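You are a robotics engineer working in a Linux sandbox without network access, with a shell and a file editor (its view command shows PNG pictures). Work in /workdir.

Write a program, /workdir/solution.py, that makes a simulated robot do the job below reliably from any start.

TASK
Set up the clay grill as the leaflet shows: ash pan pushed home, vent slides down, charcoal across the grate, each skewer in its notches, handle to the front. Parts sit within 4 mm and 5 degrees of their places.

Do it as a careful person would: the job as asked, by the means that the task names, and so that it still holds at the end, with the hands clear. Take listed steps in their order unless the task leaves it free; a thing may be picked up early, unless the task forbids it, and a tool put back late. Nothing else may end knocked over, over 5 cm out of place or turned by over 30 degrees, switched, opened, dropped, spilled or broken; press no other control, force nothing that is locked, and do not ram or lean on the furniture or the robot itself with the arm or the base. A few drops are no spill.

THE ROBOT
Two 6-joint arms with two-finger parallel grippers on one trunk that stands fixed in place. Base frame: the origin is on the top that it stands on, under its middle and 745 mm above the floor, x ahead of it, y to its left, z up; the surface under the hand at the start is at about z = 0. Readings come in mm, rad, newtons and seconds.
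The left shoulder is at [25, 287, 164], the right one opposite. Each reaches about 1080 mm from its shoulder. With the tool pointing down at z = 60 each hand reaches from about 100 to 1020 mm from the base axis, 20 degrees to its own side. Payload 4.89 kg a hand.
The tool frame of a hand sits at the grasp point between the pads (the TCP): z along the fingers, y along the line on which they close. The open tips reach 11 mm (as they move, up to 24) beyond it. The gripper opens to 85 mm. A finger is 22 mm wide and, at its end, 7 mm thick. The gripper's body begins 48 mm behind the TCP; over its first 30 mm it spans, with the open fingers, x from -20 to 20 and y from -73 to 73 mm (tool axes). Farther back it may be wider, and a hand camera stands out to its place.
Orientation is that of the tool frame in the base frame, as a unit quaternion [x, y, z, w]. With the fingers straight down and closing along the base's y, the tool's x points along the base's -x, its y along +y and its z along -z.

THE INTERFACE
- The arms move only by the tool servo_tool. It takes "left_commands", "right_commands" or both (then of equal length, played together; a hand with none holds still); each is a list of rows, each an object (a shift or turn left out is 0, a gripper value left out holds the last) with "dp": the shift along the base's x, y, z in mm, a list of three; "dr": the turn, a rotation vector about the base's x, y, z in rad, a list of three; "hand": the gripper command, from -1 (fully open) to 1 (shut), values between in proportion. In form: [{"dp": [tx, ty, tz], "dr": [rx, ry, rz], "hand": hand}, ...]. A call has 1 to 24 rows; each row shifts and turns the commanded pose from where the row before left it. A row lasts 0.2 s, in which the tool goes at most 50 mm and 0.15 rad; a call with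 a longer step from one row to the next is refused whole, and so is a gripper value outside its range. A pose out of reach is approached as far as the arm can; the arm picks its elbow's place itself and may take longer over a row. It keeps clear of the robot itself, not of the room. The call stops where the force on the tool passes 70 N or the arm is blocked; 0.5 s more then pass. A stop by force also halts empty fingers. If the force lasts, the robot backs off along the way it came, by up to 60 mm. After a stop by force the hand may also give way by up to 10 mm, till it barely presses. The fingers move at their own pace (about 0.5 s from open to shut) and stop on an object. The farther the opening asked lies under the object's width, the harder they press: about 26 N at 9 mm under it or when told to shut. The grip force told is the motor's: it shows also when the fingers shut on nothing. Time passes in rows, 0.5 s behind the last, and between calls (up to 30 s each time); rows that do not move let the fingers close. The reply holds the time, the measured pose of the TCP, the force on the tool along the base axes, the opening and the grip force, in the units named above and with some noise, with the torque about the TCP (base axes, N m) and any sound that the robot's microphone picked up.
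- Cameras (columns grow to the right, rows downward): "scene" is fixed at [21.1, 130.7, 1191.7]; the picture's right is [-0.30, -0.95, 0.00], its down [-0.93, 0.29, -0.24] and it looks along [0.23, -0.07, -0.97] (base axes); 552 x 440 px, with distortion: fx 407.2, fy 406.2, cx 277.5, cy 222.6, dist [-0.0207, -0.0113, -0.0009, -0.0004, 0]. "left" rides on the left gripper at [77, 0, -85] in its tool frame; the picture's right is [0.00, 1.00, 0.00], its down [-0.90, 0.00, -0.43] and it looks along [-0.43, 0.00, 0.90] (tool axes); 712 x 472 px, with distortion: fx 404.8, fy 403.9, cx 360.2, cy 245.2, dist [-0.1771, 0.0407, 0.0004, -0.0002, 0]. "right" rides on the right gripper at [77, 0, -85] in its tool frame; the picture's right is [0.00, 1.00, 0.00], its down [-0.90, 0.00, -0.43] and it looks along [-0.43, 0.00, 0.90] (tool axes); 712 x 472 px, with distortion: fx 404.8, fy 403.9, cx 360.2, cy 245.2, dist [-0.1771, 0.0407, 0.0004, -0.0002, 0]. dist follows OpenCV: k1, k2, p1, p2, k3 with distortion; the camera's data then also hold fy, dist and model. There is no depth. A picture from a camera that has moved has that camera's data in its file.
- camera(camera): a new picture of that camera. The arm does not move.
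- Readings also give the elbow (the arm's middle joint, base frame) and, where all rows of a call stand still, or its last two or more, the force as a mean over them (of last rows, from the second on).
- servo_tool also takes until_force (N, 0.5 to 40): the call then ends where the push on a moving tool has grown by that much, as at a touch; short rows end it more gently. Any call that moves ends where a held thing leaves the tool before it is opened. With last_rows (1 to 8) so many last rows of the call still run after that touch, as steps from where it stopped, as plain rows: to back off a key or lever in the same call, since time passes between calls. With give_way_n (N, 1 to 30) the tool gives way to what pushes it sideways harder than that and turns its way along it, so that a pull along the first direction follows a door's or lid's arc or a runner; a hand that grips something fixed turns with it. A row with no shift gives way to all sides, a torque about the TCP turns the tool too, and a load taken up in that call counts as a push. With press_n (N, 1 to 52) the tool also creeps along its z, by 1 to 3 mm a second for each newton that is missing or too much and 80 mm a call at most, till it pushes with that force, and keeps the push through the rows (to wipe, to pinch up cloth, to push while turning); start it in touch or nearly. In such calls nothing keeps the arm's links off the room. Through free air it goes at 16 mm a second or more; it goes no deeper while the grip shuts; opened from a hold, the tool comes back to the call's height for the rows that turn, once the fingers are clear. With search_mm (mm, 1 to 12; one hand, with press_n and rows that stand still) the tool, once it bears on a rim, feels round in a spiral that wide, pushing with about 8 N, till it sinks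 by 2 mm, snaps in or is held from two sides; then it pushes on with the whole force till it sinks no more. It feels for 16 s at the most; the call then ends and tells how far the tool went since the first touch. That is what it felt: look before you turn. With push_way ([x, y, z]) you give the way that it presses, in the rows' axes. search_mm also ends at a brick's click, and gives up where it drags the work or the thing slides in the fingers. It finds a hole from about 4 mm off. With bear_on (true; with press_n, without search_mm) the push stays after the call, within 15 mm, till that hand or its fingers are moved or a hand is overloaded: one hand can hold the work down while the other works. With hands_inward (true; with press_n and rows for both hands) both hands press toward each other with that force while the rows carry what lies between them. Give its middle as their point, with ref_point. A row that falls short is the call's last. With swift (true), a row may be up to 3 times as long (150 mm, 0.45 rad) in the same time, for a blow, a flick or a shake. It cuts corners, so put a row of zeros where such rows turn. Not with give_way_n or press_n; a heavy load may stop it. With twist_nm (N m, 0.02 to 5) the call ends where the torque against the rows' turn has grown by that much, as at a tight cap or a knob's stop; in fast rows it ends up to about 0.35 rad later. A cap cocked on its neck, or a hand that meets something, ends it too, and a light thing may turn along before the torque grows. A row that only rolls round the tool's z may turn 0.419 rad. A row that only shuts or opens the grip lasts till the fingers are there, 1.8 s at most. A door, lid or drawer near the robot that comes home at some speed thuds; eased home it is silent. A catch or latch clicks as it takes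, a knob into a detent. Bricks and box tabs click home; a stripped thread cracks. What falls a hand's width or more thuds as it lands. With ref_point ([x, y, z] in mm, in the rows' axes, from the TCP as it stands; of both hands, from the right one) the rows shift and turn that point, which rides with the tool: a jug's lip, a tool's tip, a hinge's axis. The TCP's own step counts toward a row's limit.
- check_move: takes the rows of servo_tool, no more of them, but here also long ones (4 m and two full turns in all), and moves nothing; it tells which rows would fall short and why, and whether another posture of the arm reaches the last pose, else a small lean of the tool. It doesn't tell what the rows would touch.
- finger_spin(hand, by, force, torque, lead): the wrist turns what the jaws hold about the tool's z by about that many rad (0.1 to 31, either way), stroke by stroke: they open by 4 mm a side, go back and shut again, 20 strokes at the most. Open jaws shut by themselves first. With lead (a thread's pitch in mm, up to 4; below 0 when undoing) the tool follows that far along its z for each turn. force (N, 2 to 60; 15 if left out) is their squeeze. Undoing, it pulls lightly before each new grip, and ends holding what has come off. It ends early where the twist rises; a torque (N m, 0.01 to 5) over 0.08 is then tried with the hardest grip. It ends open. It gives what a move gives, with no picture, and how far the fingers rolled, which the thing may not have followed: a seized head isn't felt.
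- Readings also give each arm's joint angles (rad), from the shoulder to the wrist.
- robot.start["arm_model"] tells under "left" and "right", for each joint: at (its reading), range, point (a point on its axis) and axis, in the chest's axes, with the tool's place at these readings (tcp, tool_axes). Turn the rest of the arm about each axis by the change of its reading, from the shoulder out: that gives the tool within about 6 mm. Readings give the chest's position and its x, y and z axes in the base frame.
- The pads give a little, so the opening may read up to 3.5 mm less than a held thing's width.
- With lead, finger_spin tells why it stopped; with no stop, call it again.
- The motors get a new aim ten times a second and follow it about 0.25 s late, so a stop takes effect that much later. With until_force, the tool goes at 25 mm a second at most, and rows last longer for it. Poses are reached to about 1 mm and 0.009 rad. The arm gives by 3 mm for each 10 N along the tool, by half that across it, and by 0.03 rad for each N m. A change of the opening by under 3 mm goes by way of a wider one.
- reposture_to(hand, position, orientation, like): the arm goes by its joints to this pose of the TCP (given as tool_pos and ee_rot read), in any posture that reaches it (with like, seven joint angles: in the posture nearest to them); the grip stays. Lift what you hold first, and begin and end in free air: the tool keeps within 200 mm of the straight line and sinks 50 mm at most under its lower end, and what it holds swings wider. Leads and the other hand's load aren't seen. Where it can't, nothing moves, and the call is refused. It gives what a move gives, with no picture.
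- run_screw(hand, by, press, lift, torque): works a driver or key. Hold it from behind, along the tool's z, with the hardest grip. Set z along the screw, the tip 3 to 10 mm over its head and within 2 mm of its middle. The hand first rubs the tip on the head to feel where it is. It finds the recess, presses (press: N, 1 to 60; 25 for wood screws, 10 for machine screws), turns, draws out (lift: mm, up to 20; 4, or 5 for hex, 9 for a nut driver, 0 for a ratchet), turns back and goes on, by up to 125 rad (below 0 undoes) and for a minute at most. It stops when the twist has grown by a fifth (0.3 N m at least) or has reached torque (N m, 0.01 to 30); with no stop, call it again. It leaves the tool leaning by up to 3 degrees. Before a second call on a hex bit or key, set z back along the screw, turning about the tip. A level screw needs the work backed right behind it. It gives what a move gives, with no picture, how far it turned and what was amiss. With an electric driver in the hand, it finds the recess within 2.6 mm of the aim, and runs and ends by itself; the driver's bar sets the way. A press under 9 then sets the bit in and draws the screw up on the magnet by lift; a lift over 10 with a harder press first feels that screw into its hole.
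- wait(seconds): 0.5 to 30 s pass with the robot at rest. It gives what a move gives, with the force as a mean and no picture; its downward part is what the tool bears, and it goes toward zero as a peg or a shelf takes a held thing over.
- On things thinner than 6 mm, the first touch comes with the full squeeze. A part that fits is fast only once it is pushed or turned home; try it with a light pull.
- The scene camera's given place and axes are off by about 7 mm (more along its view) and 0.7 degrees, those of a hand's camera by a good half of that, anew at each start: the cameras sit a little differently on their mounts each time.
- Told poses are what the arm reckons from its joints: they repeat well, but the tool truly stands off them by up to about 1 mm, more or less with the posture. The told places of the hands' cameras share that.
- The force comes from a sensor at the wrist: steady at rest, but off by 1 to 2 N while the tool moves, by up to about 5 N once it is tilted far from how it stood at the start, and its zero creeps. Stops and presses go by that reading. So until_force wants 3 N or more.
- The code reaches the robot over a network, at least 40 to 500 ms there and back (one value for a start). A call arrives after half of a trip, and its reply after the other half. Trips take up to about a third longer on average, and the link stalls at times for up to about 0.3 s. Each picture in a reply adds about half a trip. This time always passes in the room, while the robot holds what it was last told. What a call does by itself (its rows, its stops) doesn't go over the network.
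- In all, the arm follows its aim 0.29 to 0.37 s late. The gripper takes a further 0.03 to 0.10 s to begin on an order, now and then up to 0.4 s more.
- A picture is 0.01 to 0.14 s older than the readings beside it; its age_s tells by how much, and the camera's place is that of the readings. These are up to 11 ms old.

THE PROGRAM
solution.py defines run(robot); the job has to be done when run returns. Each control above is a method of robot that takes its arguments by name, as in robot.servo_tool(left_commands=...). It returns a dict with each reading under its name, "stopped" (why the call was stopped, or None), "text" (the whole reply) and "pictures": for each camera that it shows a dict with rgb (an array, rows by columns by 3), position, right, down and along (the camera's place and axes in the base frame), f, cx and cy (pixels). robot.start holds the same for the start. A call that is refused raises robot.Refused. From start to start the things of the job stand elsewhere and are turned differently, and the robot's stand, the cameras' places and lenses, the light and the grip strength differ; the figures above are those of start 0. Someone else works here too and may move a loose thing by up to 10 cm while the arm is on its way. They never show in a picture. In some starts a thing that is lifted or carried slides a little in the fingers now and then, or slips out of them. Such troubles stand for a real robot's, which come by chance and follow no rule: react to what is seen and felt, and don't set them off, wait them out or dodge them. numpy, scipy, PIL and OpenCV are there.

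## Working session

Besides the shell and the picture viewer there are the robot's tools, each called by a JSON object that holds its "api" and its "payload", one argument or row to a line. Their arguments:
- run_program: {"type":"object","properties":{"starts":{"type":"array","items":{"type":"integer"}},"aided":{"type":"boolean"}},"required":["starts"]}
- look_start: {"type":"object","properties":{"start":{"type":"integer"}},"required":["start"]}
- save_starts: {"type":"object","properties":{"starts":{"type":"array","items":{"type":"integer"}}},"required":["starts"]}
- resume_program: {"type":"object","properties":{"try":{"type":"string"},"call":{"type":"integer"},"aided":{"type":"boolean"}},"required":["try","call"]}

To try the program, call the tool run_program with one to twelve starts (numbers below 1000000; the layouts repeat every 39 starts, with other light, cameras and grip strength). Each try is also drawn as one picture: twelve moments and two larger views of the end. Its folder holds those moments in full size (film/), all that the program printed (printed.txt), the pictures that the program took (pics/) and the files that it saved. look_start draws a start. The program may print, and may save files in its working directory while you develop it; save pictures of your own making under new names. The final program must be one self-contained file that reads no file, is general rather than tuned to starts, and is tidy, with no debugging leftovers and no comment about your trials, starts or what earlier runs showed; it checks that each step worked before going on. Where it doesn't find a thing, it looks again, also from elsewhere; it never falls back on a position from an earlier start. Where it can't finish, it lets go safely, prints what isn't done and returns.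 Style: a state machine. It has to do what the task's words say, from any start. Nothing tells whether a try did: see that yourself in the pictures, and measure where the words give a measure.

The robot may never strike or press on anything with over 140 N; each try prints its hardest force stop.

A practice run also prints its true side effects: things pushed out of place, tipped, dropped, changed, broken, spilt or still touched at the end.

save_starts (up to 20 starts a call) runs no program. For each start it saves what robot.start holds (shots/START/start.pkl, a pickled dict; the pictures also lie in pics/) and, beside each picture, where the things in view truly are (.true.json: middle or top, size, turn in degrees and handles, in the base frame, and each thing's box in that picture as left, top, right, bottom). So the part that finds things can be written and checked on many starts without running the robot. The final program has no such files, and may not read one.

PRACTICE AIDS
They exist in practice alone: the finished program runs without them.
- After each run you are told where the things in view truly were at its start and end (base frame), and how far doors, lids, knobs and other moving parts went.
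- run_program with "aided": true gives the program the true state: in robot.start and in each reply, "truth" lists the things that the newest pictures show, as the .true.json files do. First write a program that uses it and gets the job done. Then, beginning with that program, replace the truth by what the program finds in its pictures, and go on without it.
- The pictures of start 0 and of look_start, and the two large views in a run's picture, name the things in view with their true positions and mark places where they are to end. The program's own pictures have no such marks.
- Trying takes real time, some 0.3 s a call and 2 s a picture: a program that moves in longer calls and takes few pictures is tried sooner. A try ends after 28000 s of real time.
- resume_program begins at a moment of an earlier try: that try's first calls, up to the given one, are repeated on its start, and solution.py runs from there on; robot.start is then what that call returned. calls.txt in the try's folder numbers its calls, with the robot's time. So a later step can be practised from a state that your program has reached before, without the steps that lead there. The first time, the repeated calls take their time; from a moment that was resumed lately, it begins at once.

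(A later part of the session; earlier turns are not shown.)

```bash
cd /workdir; ls; ls dev dev/src runs
```

```text
dev
pics
runs
shots
solution.py
start0
dev:
a.png
b.png
base.py
dims.py
e1.py
e2.py
e3.py
e4.py
e5.py
fitlib.py
grid.py
lay.py
leafs.py
m1.png
mont.py
par5.pkl
r2.py
r3.py
rect.py
src

dev/src:
10_geometry.py
30_arm.py

runs:
002_start1
004_start1
005_start1
006_start1
007_start1
```

```bash
cd /workdir; cat dev/src/10_geometry.py dev/src/30_arm.py dev/e5.py
```

```text
"""Sets up the clay grill as its leaflet shows.

The hand cameras survey the table, and each part is found by fitting its outline to the
pictures. A state machine then takes the leaflet's steps in order. For each part it plans a
grip that clears the room, looks again, grips, measures the part in the hand, seats it by
touch and checks the result. Lengths are in mm, angles in rad and poses are 4 x 4 matrices.
"""
import itertools
import math
from collections import Counter, namedtuple

import cv2
import numpy as np
from scipy.ndimage import maximum_filter1d
from scipy.spatial.transform import Rotation

# ------------------------------------------------------------------------------- geometry

X, Y, Z = np.eye(3)
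DEG = math.pi / 180


def shift(x=0.0, y=0.0, z=0.0):
    pose = np.eye(4)
    pose[:3, 3] = x, y, z
    return pose


def turn(axis, angle):
    pose = np.eye(4)
    pose[:3, :3] = cv2.Rodrigues(np.asarray(axis, float) * angle)[0]
    return pose


def standing(x, y, yaw, z=0.0):
    return shift(x, y, z) @ turn(Z, yaw)


def nudge(step):
    """The pose for a step of three shifts and a rotation vector."""
    return shift(*step[:3]) @ turn(step[3:6], 1.0)


def inverse(pose):
    back = np.eye(4)
    back[:3, :3] = pose[:3, :3].T
    back[:3, 3] = -pose[:3, :3].T @ pose[:3, 3]
    return back


def moved(pose, points):
    return np.asarray(points, float) @ pose[:3, :3].T + pose[:3, 3]


def yaw_of(pose):
    return math.atan2(pose[1, 0], pose[0, 0])


def wrapped(angle):
    return (angle + math.pi) % (2 * math.pi) - math.pi


def difference(start, end):
    """The shift and the rotation vector that lead from one pose to another, in base axes."""
    spin = Rotation.from_matrix(end[:3, :3] @ start[:3, :3].T).as_rotvec()
    return end[:3, 3] - start[:3, 3], spin


def apart(first, second):
    """The distance and the angle between two poses."""
    return tuple(float(np.linalg.norm(part)) for part in difference(first, second))


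def between(start, end, share):
    step, spin = difference(start, end)
    pose = turn(spin, share) @ start
    pose[:3, 3] = start[:3, 3] + share * step
    return pose


def unit(vectors):
    return vectors / np.maximum(np.linalg.norm(vectors, axis=-1, keepdims=True), 1e-9)


def beads(start, end, radius, count):
    """Balls (x, y, z, radius) strung evenly along a line."""
    share = np.linspace(0, 1, count)[:, None]
    return np.c_[(1 - share) * start + share * end, np.full(count, float(radius))]


def moved_balls(pose, balls):
    return np.c_[moved(pose, balls[:, :3]), balls[:, 3]]


def ball_gap(first, second):
    """The least distance between two sets of balls."""
    a, b = first[:, :3], second[:, :3]
    square = (a * a).sum(1)[:, None] + (b * b).sum(1) - 2 * a @ b.T
    return float((np.sqrt(square.clip(0)) - first[:, 3:] - second[:, 3]).min())


class Solid:
    """A union of boxes, each a pose and three half sizes."""

    def __init__(self, poses=(), halves=()):
        self.poses = np.array(poses, float).reshape(-1, 4, 4)
        self.halves = np.array(halves, float).reshape(-1, 3)

    def __add__(self, other):
        return Solid(np.r_[self.poses, other.poses], np.r_[self.halves, other.halves])

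    def at(self, pose):
        return Solid(pose @ self.poses, self.halves)

    def grown(self, margin):
        return Solid(self.poses, self.halves + margin)

    def local(self, points):
        return (points - self.poses[:, None, :3, 3]) @ self.poses[:, :3, :3]

    def distance(self, points):
        """From each point to the nearest box; below zero inside."""
        if not len(self.poses):
            return np.full(len(points), np.inf)
        over = np.abs(self.local(points)) - self.halves[:, None]
        outside = np.sqrt((over.clip(0) ** 2).sum(2))
        return (outside + over.max(2).clip(None, 0)).min(0)

    def gap(self, balls):
        return float((self.distance(balls[:, :3]) - balls[:, 3]).min())

    def crossed(self, eye, points):
        """Which of the lines from the eye to the points pass through a box."""
        hit = np.zeros(len(points), bool)
        rays = (points - eye).T
        for pose, half in zip(self.poses, self.halves):
            origin = (eye - pose[:3, 3]) @ pose[:3, :3]
            way = pose[:3, :3].T @ rays
            way[np.abs(way) < 1e-9] = 1e-9
            first, second = (-half - origin)[:, None] / way, (half - origin)[:, None] / way
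            enter = np.minimum(first, second).max(0).clip(0)
            hit |= enter < np.maximum(first, second).min(0).clip(None, 1)
        return hit

    def edges(self):
        """The twelve edges of every box, as pairs of end points."""
        corners = np.array(list(itertools.product((-1, 1), repeat=3)))
        pairs = [(i, i + bit) for i in range(8) for bit in (1, 2, 4) if not i & bit]
        return [moved(pose, corners[list(pair)] * half)
                for pose, half in zip(self.poses, self.halves) for pair in pairs]


def box(x, y, z):
    """A box from its three ranges; a single number stands for a range about zero."""
    spans = np.array([(-s, s) if np.isscalar(s) else sorted(s) for s in (x, y, z)], float)
    return Solid([shift(*spans.mean(1))], [(spans[:, 1] - spans[:, 0]) / 2])


def union(solids):
    return sum(solids, Solid())


def doubled(solid):
    """A solid together with its copy half a turn about z."""
    return solid + solid.at(turn(Z, math.pi))


def beam(start, end, half_width, half_depth=None, across=X):
    """A box laid along a line."""
    start, end = np.asarray(start, float), np.asarray(end, float)
    along = unit(end - start)
    side = np.cross(along, across)
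    side = unit(side if np.linalg.norm(side) > 0.1 else np.cross(along, Y))
    pose = shift(*(start + end) / 2)
    pose[:3, :3] = np.c_[np.cross(side, along), side, along]
    return Solid([pose], [(half_width, half_depth or half_width, np.linalg.norm(end - start) / 2)])


# -------------------------------------------------------------------------- the robot's body

FULL_GAP = 85.0
DOWN = turn(Y, math.pi)


def tip_reach(gap):
    """How far the finger tips stand beyond the grasp point; they swing on a link."""
    return math.sqrt(57.15 ** 2 - ((gap - 10) / 2) ** 2) - 32.95


def finger_joints(gap):
    """The finger tip's reach, and the ends of one finger's outer and inner link."""
    half, tip = gap / 2, tip_reach(gap)
    outer = np.array([[0, half + 24, tip - 45], [0, 56 + 0.1 * gap, -60 - 0.32 * gap]])
    inner = np.array([[0, half + 8, tip - 44], [0, 13, -70]])
    return tip, outer, inner


def finger_pads(gap):
    tip = tip_reach(gap)
    return doubled(box(11, (gap / 2, gap / 2 + 7), (tip - 37.5, tip)))


def finger_mounts(gap):
    """What carries the pads, as the hand's own camera has it in the way."""
    tip, outer, inner = finger_joints(gap)
    back = box(7.5, (gap / 2 + 7, gap / 2 + 13.5), (tip - 40, tip - 4))
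    knuckle = box(14, (gap / 2, gap / 2 + 32), (tip - 56, tip - 37))
    return doubled(back + knuckle + beam(*outer, 14, 8) + beam(*inner, 19.5, 7))


def hand_balls(gap):
    """The gripper and its camera, in the tool frame."""
    tip, outer, inner = finger_joints(gap)
    half = gap / 2
    finger = [beads([x, half + 3.5, tip - 3.5], [x, half + 3.5, tip - 34], 3.5, 6)
              for x in (-7.5, -2.5, 2.5, 7.5)]
    for side in (-1, 1):
        finger += [beads([4 * side, half + 9, tip - 11], [4 * side, half + 9, tip - 36], 4, 4),
                   beads(*(outer + 7 * side * X), 8, 5), beads(*(inner + 12 * side * X), 8, 4)]
    finger = np.vstack(finger)
    collar = [(26 * math.cos(a), 26 * math.sin(a), -114, 12) for a in np.arange(8) * math.pi / 4]
    body = [(0, 0, -68, 20), (0, 22, -85, 21), (0, -22, -85, 21), (0, 0, -138, 38),
            (81, 0, -98, 20), (52, 0, -117, 10), (-43, 0, -93, 16), (-43, 0, -110, 16)]
    return np.vstack([finger, finger * [1, -1, 1, 1], collar, body])


class Linkage:
    """Kinematics of one arm, with its elbow up and its wrist pointing outward."""

    def __init__(self, start, name):
        model = start["arm_model"][name]
        points = np.array(model["point"])
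        self.side = 1 if name == "left" else -1
        self.base = points[0] + start["chest position"]
        self.limits = np.delete(np.array(model["range"]), 2, axis=0)
        across = np.array(model["axis"][1])
        flat = points - np.outer(points @ across, across)
        self.upper, self.fore = np.linalg.norm(flat[3:5] - flat[2:4], axis=1)
        self.offset = abs((points[5] - points[0]) @ across)
        self.wrist = abs((points[6] - points[5]) @ model["axis"][5])
        self.hand = abs((model["tcp"] - points[5]) @ model["axis"][6])

    def skeleton(self, joints):
        """Elbow and wrist in the arm's plane, the ways across it and along the wrist, the tool."""
        heading = -self.side * joints[0]
        out = np.array([math.cos(heading), math.sin(heading), 0])
        across = np.array([-out[1], out[0], 0])
        leans = joints[1], joints[1] + joints[2], joints[1] + joints[2] - joints[3] + math.pi / 2
        upper, fore, along = (math.sin(lean) * out + math.cos(lean) * Z for lean in leans)
        elbow = self.base + self.upper * upper
        wrist = elbow + self.fore * fore
        inward = -self.side * across
        under = math.cos(leans[2]) * out - math.sin(leans[2]) * Z
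        tool_z = math.sin(joints[4]) * under + math.cos(joints[4]) * inward
        aside = math.cos(joints[4]) * under - math.sin(joints[4]) * inward
        tool_x = -math.cos(joints[5]) * along - math.sin(joints[5]) * aside
        tool = shift(*(wrist + self.offset * inward + self.wrist * along + self.hand * tool_z))
        tool[:3, :3] = np.c_[tool_x, np.cross(tool_z, tool_x), tool_z]
        return elbow, wrist, inward, along, tool

    def tool(self, joints):
        return self.skeleton(joints)[4]

    def solve(self, tool):
        """The joint angles for a tool pose, or None where it is out of reach."""
        tool_x, tool_z = tool[:3, 0], tool[:3, 2]
        centre = tool[:3, 3] - self.hand * tool_z - self.base
        radius = math.hypot(*centre[:2])
        if radius < self.offset + 20:
            return None
        heading = math.atan2(centre[1], centre[0]) + self.side * math.asin(self.offset / radius)
        out = np.array([math.cos(heading), math.sin(heading), 0])
        inward = self.side * np.array([out[1], -out[0], 0])
        if abs(tool_z @ inward) > 0.9:
            return None
        bend = math.acos(tool_z @ inward)
        lean = math.atan2(-tool_z[2], tool_z @ out)
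        along = math.sin(lean) * out + math.cos(lean) * Z
        wrist = centre - self.wrist * along
        far, high = wrist @ out, wrist[2]
        cosine = (far ** 2 + high ** 2 - self.upper ** 2 - self.fore ** 2) / (2 * self.upper * self.fore)
        if abs(cosine) > 0.975:
            return None
        elbow = math.acos(cosine)
        shoulder = math.atan2(far, high) - math.atan2(
            self.fore * math.sin(elbow), self.upper + self.fore * cosine)
        under = math.cos(lean) * out - math.sin(lean) * Z
        aside = math.cos(bend) * under - math.sin(bend) * inward
        joints = np.array([wrapped(-self.side * heading), shoulder, elbow,
                           shoulder + elbow - lean + math.pi / 2, bend,
                           math.atan2(-tool_x @ aside, -tool_x @ along)])
        within = (joints > self.limits[:, 0] + 0.06) & (joints < self.limits[:, 1] - 0.06)
        return joints if within.all() else None

    def links(self, joints):
        """Column, shoulder, upper arm, elbow, forearm and three wrist links: ends and radius."""
        elbow, wrist, inward, along, tool = self.skeleton(joints)
        base, corner = self.base, wrist + self.offset * inward
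        centre = corner + self.wrist * along
        return [(base - 130 * Z, base + 20 * Z, 62), (base + 40 * inward, base + 158 * inward, 60),
                (base + 138 * inward, elbow + 138 * inward, 50),
                (elbow + 27 * inward, elbow + 147 * inward, 56),
                (elbow + 7 * inward, wrist + 7 * inward, 40),
                (wrist - 13 * inward, wrist + 127 * inward, 41),
                (corner - 10 * along, centre + 10 * along, 41),
                (centre - 20 * tool[:3, 2], centre + 80 * tool[:3, 2], 41)]

    def balls(self, joints):
        """The links as balls, in three groups: column to upper arm, elbow and forearm, wrist."""
        strings = [beads(*link, count) for link, count in zip(self.links(joints), (4, 4, 12, 4, 12, 5, 4, 4))]
        return np.vstack(strings[:3]), np.vstack(strings[3:5]), np.vstack(strings[5:])

    def solid(self, joints):
        return union(beam(start, end, radius).grown([0, 0, 0.7 * radius])
                     for start, end, radius in self.links(joints))


def joint_angles(reply, name):
    return np.delete(np.array(reply[name + "_joint angles"], float), 2)


def run(robot):
    import pickle,re
    rng=np.random.default_rng(0);out=[]
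    def rows_of(poses):
        return [dict(zip(('dp','dr'),(v.tolist() for v in difference(a,b)))) for a,b in zip(poses,poses[1:])]
    last=robot.start
    K={h:Linkage(robot.start,h) for h in('left','right')}
    def go(h,q,n=24):
        nonlocal last
        q0=joint_angles(last,h)
        last=robot.servo_tool(**{h+'_commands':rows_of([K[h].tool(q0+(q-q0)*t) for t in np.linspace(0,1,n+1)])})
        print(h,np.round(joint_angles(last,h)-q,3),np.round(K[h].tool(joint_angles(last,h))[:3,3]-last[h+'_tool_pos'],1),last['stopped'])
    for h,o in(('right','left'),('left','right')):
        go(o,np.array([-0.9,-0.3,1.5,1.2,math.pi/2,0]))
        go(h,np.array([0,0,1.7,1.7,math.pi/2,0]))
        q0=joint_angles(last,h);k=K[h];n=0
        while n<220:
            r=rng.uniform(130,330);a=rng.uniform(-1.5,1.5)
            P=standing(k.base[0]+r*math.cos(a),k.base[1]+r*math.sin(a),rng.uniform(-3.1,3.1),rng.uniform(30,200))
            if n%2: P=P@turn(Y,rng.uniform(-0.7,0.7))@turn(X,rng.uniform(-.5,.5))
            q=k.solve(P@DOWN)
            if q is None: continue
            assert apart(k.tool(q),P@DOWN)[0]<0.01 and apart(k.tool(q),P@DOWN)[1]<1e-4
            n+=1
            rep=robot.check_move(**{h+'_commands':rows_of([k.tool(q0+(q-q0)*t) for t in np.linspace(0,1,21)])})
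            out.append((h,q0,q,rep['text']))
            if n<4: print(rep)
    pickle.dump((robot.start,out),open('chk.pkl','wb'))
```

{"api": "run_program", "payload": {
  "starts": [1],
  "aided": true
}}

```text
start 1: the program ran to its end; ended at 76 s after 444 calls; force stops 0; side effects: none; picture: runs/008_start1/film.png
truly, at the start (base frame, mm): clay grill middle [467.0, 40.0, 58.0], turned -95.0 degrees; ash pan middle [300.0, 62.0, 15.0], turned -89.0 degrees; fire grate middle [272.0, 331.0, 11.0], turned -109.0 degrees; charcoal log middle [242.0, -293.0, 18.0], turned 156.0 degrees; charcoal log middle [179.0, 118.0, 18.0], turned -170.0 degrees; charcoal log middle [256.0, -444.0, 18.0], turned 36.0 degrees; vent slide middle [372.0, -150.0, 22.0], turned -76.0 degrees; vent slide middle [505.0, -157.0, 22.0], turned 116.0 degrees; rim frame middle [449.0, 367.0, 13.0], turned 91.0 degrees; notched bar middle [566.0, 341.0, 8.0], turned -91.0 degrees; notched bar middle [672.0, -141.0, 8.0], turned 136.0 degrees; dumpling skewer middle [444.0, -303.0, 18.0], turned -95.0 degrees; leek skewer middle [439.0, -354.0, 16.0], turned -95.0 degrees; meatball skewer middle [449.0, -251.0, 18.0], turned -95.0 degrees; leaflet middle [690.0, 276.0, 133.0], turned -89.0 degrees; square dish middle [446.0, -303.0, 6.0], turned -95.0 degrees
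truly, at the end (base frame, mm): clay grill middle [467.0, 40.0, 58.0], turned -95.0 degrees; ash pan middle [300.0, 62.0, 15.0], turned -89.0 degrees; fire grate middle [272.0, 331.0, 11.0], turned -109.0 degrees; charcoal log middle [242.0, -293.0, 18.0], turned 156.0 degrees; charcoal log middle [179.0, 118.0, 18.0], turned -170.0 degrees; charcoal log middle [256.0, -444.0, 18.0], turned 36.0 degrees; vent slide middle [372.0, -150.0, 22.0], turned -76.0 degrees; vent slide middle [505.0, -157.0, 22.0], turned 116.0 degrees; rim frame middle [449.0, 367.0, 13.0], turned 91.0 degrees; notched bar middle [566.0, 341.0, 8.0], turned -91.0 degrees; notched bar middle [672.0, -141.0, 8.0], turned 136.0 degrees; dumpling skewer middle [444.0, -303.0, 18.0], turned -95.0 degrees; leek skewer middle [439.0, -354.0, 16.0], turned -95.0 degrees; meatball skewer middle [449.0, -251.0, 18.0], turned -95.0 degrees; leaflet middle [690.0, 276.0, 133.0], turned -89.0 degrees
p_z': [5.0, 27.0]}, {'name': 'meatball skewer', 'centre': [449.0, -251.0, 18.0], 'size': [26.0, 177.0, 26.0], 'yaw': -95.0, 'tilt': 0, 'foot_top_z': [5.0, 31.0]}, {'name': 'leaflet', 'centre': [690.0, 276.0, 133.0], 'size': [420.0, 193.0, 265.0], 'yaw': -89.0, 'tilt': 0, 'foot_top_z': [0.0, 265.0]}], 'pictures': {}}
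{'stopped': None, 'text': 'every row is in reach', 'every row is in reach': '', 'truth': [{'name': 'clay grill', 'centre': [467.0, 40.0, 58.0], 'size': [266.0, 135.0, 115.0], 'yaw': -95.0, 'tilt': 0, 'foot_top_z': [0.0, 115.0]}, {'name': 'ash pan', 'centre': [300.0, 62.0, 15.0], 'size': [160.0, 144.0, 30.0], 'yaw': -89.0, 'tilt': 0, 'foot_top_z': [0.0, 30.0]}, {'name': 'fire grate', 'centre': [272.0, 331.0, 11.0], 'size': [210.0, 96.0, 22.0], 'yaw': -109.0, 'tilt': 0, 'foot_top_z': [0.0, 22.0]}, {'name': 'charcoal log', 'centre': [242.0, -293.0, 18.0], 'size': [41.0, 84.0, 36.0], 'yaw': 156.0, 'tilt': 0, 'foot_top_z': [0.0, 36.0]}, {'name': 'charcoal log', 'centre': [179.0, 118.0, 18.0], 'size': [41.0, 84.0, 36.0], 'yaw': -170.0, 'tilt': 0, 'foot_top_z': [0.0, 36.0]}, {'name': 'charcoal log', 'centre': [256.0, -444.0, 18.0], 'size': [41.0, 84.0, 36.0], 'yaw': 36.0, 'tilt': 0, 'foot_top_z': [0.0, 36.0]}, {'name': 'vent slide', 'centre': [372.0, -150.0, 22.0], 'size': [30.0, 50.0, 44.0], 'yaw': -76.0, 'tilt': 0, 'foot_top_z': [0.0, 44.0]}, {'name': 'vent slide', 'centre': [505.0, -157.0, 22.0], 'size': [30.0, 50.0, 44.0], 'yaw': 116.0, 'tilt': 0, 'foot_top_z': [0.0, 44.0]}, {'name': 'rim frame', 'centre': [449.0, 367.0, 13.0], 'size': [258.0, 143.0, 25.0], 'yaw': 91.0, 'tilt': 0, 'foot_top_z': [0.0, 25.0]}, {'name': 'notched bar', 'centre': [566.0, 341.0, 8.0], 'size': [246.0, 12.0, 16.0], 'yaw': -91.0, 'tilt': 0, 'foot_top_z': [0.0, 16.0]}, {'name': 'notched bar', 'centre': [672.0, -141.0, 8.0], 'size': [246.0, 12.0, 16.0], 'yaw': 136.0, 'tilt': 0, 'foot_top_z': [0.0, 16.0]}, {'name': 'dumpling skewer', 'centre': [444.0, -303.0, 18.0], 'size': [26.0, 177.0, 26.0], 'yaw': -95.0, 'tilt': 0, 'foot_top_z': [5.0, 31.0]}, {'name': 'leek skewer', 'centre': [439.0, -354.0, 16.0],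 'size': [22.0, 177.0, 22.0], 'yaw': -95.0, 'tilt': 0, 'foot_top_z': [5.0, 27.0]}, {'name': 'meatball skewer', 'centre': [449.0, -251.0, 18.0], 'size': [26.0, 177.0, 26.0], 'yaw': -95.0, 'tilt': 0, 'foot_top_z': [5.0, 31.0]}, {'name': 'leaflet', 'centre': [690.0, 276.0, 133.0], 'size': [420.0, 193.0, 265.0], 'yaw': -89.0, 'tilt': 0, 'foot_top_z': [0.0, 265.0]}], 'pictures': {}}
```

View /workdir/start0/pics/000_scene.png

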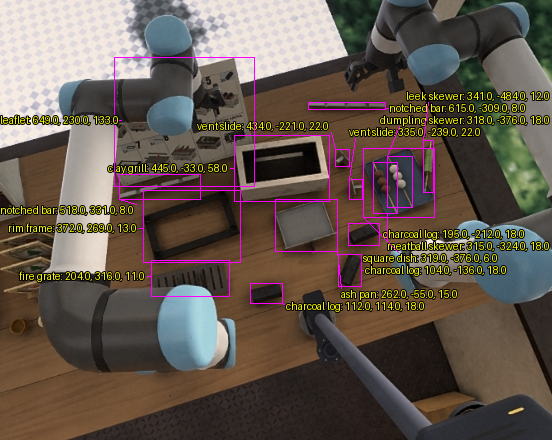

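```bash
cd /workdir; cut -c1-200 runs/008_start1/printed.txt | head -20; python3 - <<'E'
import pickle,re,collections
st,out=pickle.load(open('runs/008_start1/chk.pkl','rb'))
c=collections.Counter(re.sub(r'[-\d.]+','N',t)[:260] for h,a,b,t in out)
for k,v in c.most_common(): print(v,k)
for h,a,b,t in [o for o in out if 'short' in o[3]][:6]: print(t)
print(st['arm_model']['left']['range'])
E
```

```text
left [-0.001  0.     0.001 -0.001 -0.004 -0.003] [-0.1  0.3  0. ] None
right [0.    0.    0.002 0.002 0.    0.   ] [ 0.  -0.1 -0.2] None
{'stopped': None, 'text': 'every row is in reach', 'every row is in reach': '', 'truth': [{'name': 'clay grill', 'centre': [467.0, 40.0, 58.0], 'size': [266.0, 135.0, 115.0], 'yaw': -95.0, 'tilt': 0, 
{'stopped': None, 'text': 'every row is in reach', 'every row is in reach': '', 'truth': [{'name': 'clay grill', 'centre': [467.0, 40.0, 58.0], 'size': [266.0, 135.0, 115.0], 'yaw': -95.0, 'tilt': 0, 
{'stopped': None, 'text': 'every row is in reach', 'every row is in reach': '', 'truth': [{'name': 'clay grill', 'centre': [467.0, 40.0, 58.0], 'size': [266.0, 135.0, 115.0], 'yaw': -95.0, 'tilt': 0, 
right [ 0.001  0.002 -0.004 -0.003  0.002  0.003] [-0.  -0.2  0.1] None
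left [ 0.002 -0.003  0.005  0.005  0.003  0.003] [-0.5 -0.7 -0.3] None
{'stopped': None, 'text': 'every row is in reach', 'every row is in reach': '', 'truth': [{'name': 'clay grill', 'centre': [467.0, 40.0, 58.0], 'size': [266.0, 135.0, 115.0], 'yaw': -95.0, 'tilt': 0, 
{'stopped': None, 'text': 'every row is in reach', 'every row is in reach': '', 'truth': [{'name': 'clay grill', 'centre': [467.0, 40.0, 58.0], 'size': [266.0, 135.0, 115.0], 'yaw': -95.0, 'tilt': 0, 
{'stopped': None, 'text': 'every row is in reach', 'every row is in reach': '', 'truth': [{'name': 'clay grill', 'centre': [467.0, 40.0, 58.0], 'size': [266.0, 135.0, 115.0], 'yaw': -95.0, 'tilt': 0, 
352 every row is in reach
14 right hand would fall short: row N (row N: the arm would meet the robot's body; short by N mm and N rad; no clear posture reaches the last pose from here; it does with the tool turned by [N, N, N] rad about the base axes)
13 left hand would fall short: row N, N (row N: the arm would meet the robot's body; short by N mm and N rad; no clear posture reaches the last pose from here; it does with the tool turned by [N, N, N] rad about the base axes)
11 left hand would fall short: row N (row N: the arm would meet the robot's body; short by N mm and N rad; no clear posture reaches the last pose from here; it does with the tool turned by [N, N, N] rad about the base axes)
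9 right hand would fall short: row N, N, N (row N: the arm would meet the robot's body; short by N mm and N rad; no clear posture reaches the last pose from here; it does with the tool turned by [N, N, N] rad about the base axes)
9 left hand would fall short: row N, N, N (row N: the arm would meet the robot's body; short by N mm and N rad; no clear posture reaches the last pose from here; it does with the tool turned by [N, N, N] rad about the base axes)
7 right hand would fall short: row N, N, N, N (row N: the arm would meet the robot's body; short by N mm and N rad; no clear posture reaches the last pose from here; it does with the tool turned by [N, N, N] rad about the base axes)
7 right hand would fall short: row N, N (row N: the arm would meet the robot's body; short by N mm and N rad; no clear posture reaches the last pose from here; it does with the tool turned by [N, N, N] rad about the base axes)
7 left hand would fall short: row N, N, N, N (row N: the arm would meet the robot's body; short by N mm and N rad; no clear posture reaches the last pose from here; it does with the tool turned by [N, N, N] rad about the base axes)
4 right hand would fall short: row N, N, N, N, N (row N: the arm would meet the robot's body; short by N mm and N rad; no clear posture reaches the last pose from here; it does with the tool turned by [N, N, N] rad about the base axes)
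2 left hand would fall short: row N, N, N, N, N (row N: the arm would meet the robot's body; short by N mm and N rad; no clear posture reaches the last pose from here; it does with the tool turned by [N, N, N] rad about the base axes)
1 right hand would fall short: row N, N, N, N, N (row N: the arm would meet the robot's body; short by N mm and N rad; no clear posture reaches the last pose from here)
1 right hand would fall short: row N, N, N, N, N, N (row N: the arm would meet the robot's body; short by N mm and N rad; no clear posture reaches the last pose from here)
1 right hand would fall short: row N, N, N, N (row N: the arm would meet the robot's body; short by N mm and N rad; no clear posture reaches the last pose from here)
1 left hand would fall short: row N, N, N, N, N, N (row N: the arm would meet the robot's body; short by N mm and N rad; no clear posture reaches the last pose from here)
1 left hand would fall short: row N, N, N, N, N, N (row N: the arm would meet the robot's body; short by N mm and N rad; no clear posture reaches the last pose from here; it does with the tool turned by [N, N, N] rad about the base axes)
right hand would fall short: row 17, 18, 19, 20 (row 17: the arm would meet the robot's body; short by 8.0 mm and 0.035 rad; no clear posture reaches the last pose from here; it does with the tool turned by [-0.506, 0.07, 0.105] rad about the base axes)
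right hand would fall short: row 20 (row 20: the arm would meet the robot's body; short by 7.0 mm and 0.035 rad; no clear posture reaches the last pose from here; it does with the tool turned by [-0.175, 0.105, -0.175] rad about the base axes)
right hand would fall short: row 18, 19, 20 (row 18: the arm would meet the robot's body; short by 10.0 mm and 0.052 rad; no clear posture reaches the last pose from here; it does with the tool turned by [-0.192, -0.192, 0.0] rad about the base axes)
right hand would fall short: row 20 (row 20: the arm would meet the robot's body; short by 10.0 mm and 0.017 rad; no clear posture reaches the last pose from here; it does with the tool turned by [-0.227, 0.122, 0.0] rad about the base axes)
right hand would fall short: row 18, 19, 20 (row 18: the arm would meet the robot's body; short by 18.0 mm and 0.14 rad; no clear posture reaches the last pose from here; it does with the tool turned by [-0.105, 0.244, 0.0] rad about the base axes)
right hand would fall short: row 18, 19, 20 (row 18: the arm would meet the robot's body; short by 6.0 mm and 0.0 rad; no clear posture reaches the last pose from here; it does with the tool turned by [-0.489, -0.209, 0.0] rad about the base axes)
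[[-2.96706, 2.96706], [-1.65806, 1.95477], [0.0, 0.0], [0.03491, 2.86234], [-1.15192, 4.76475], [-2.96706, 2.96706], [-3.05433, 3.05433]]
```

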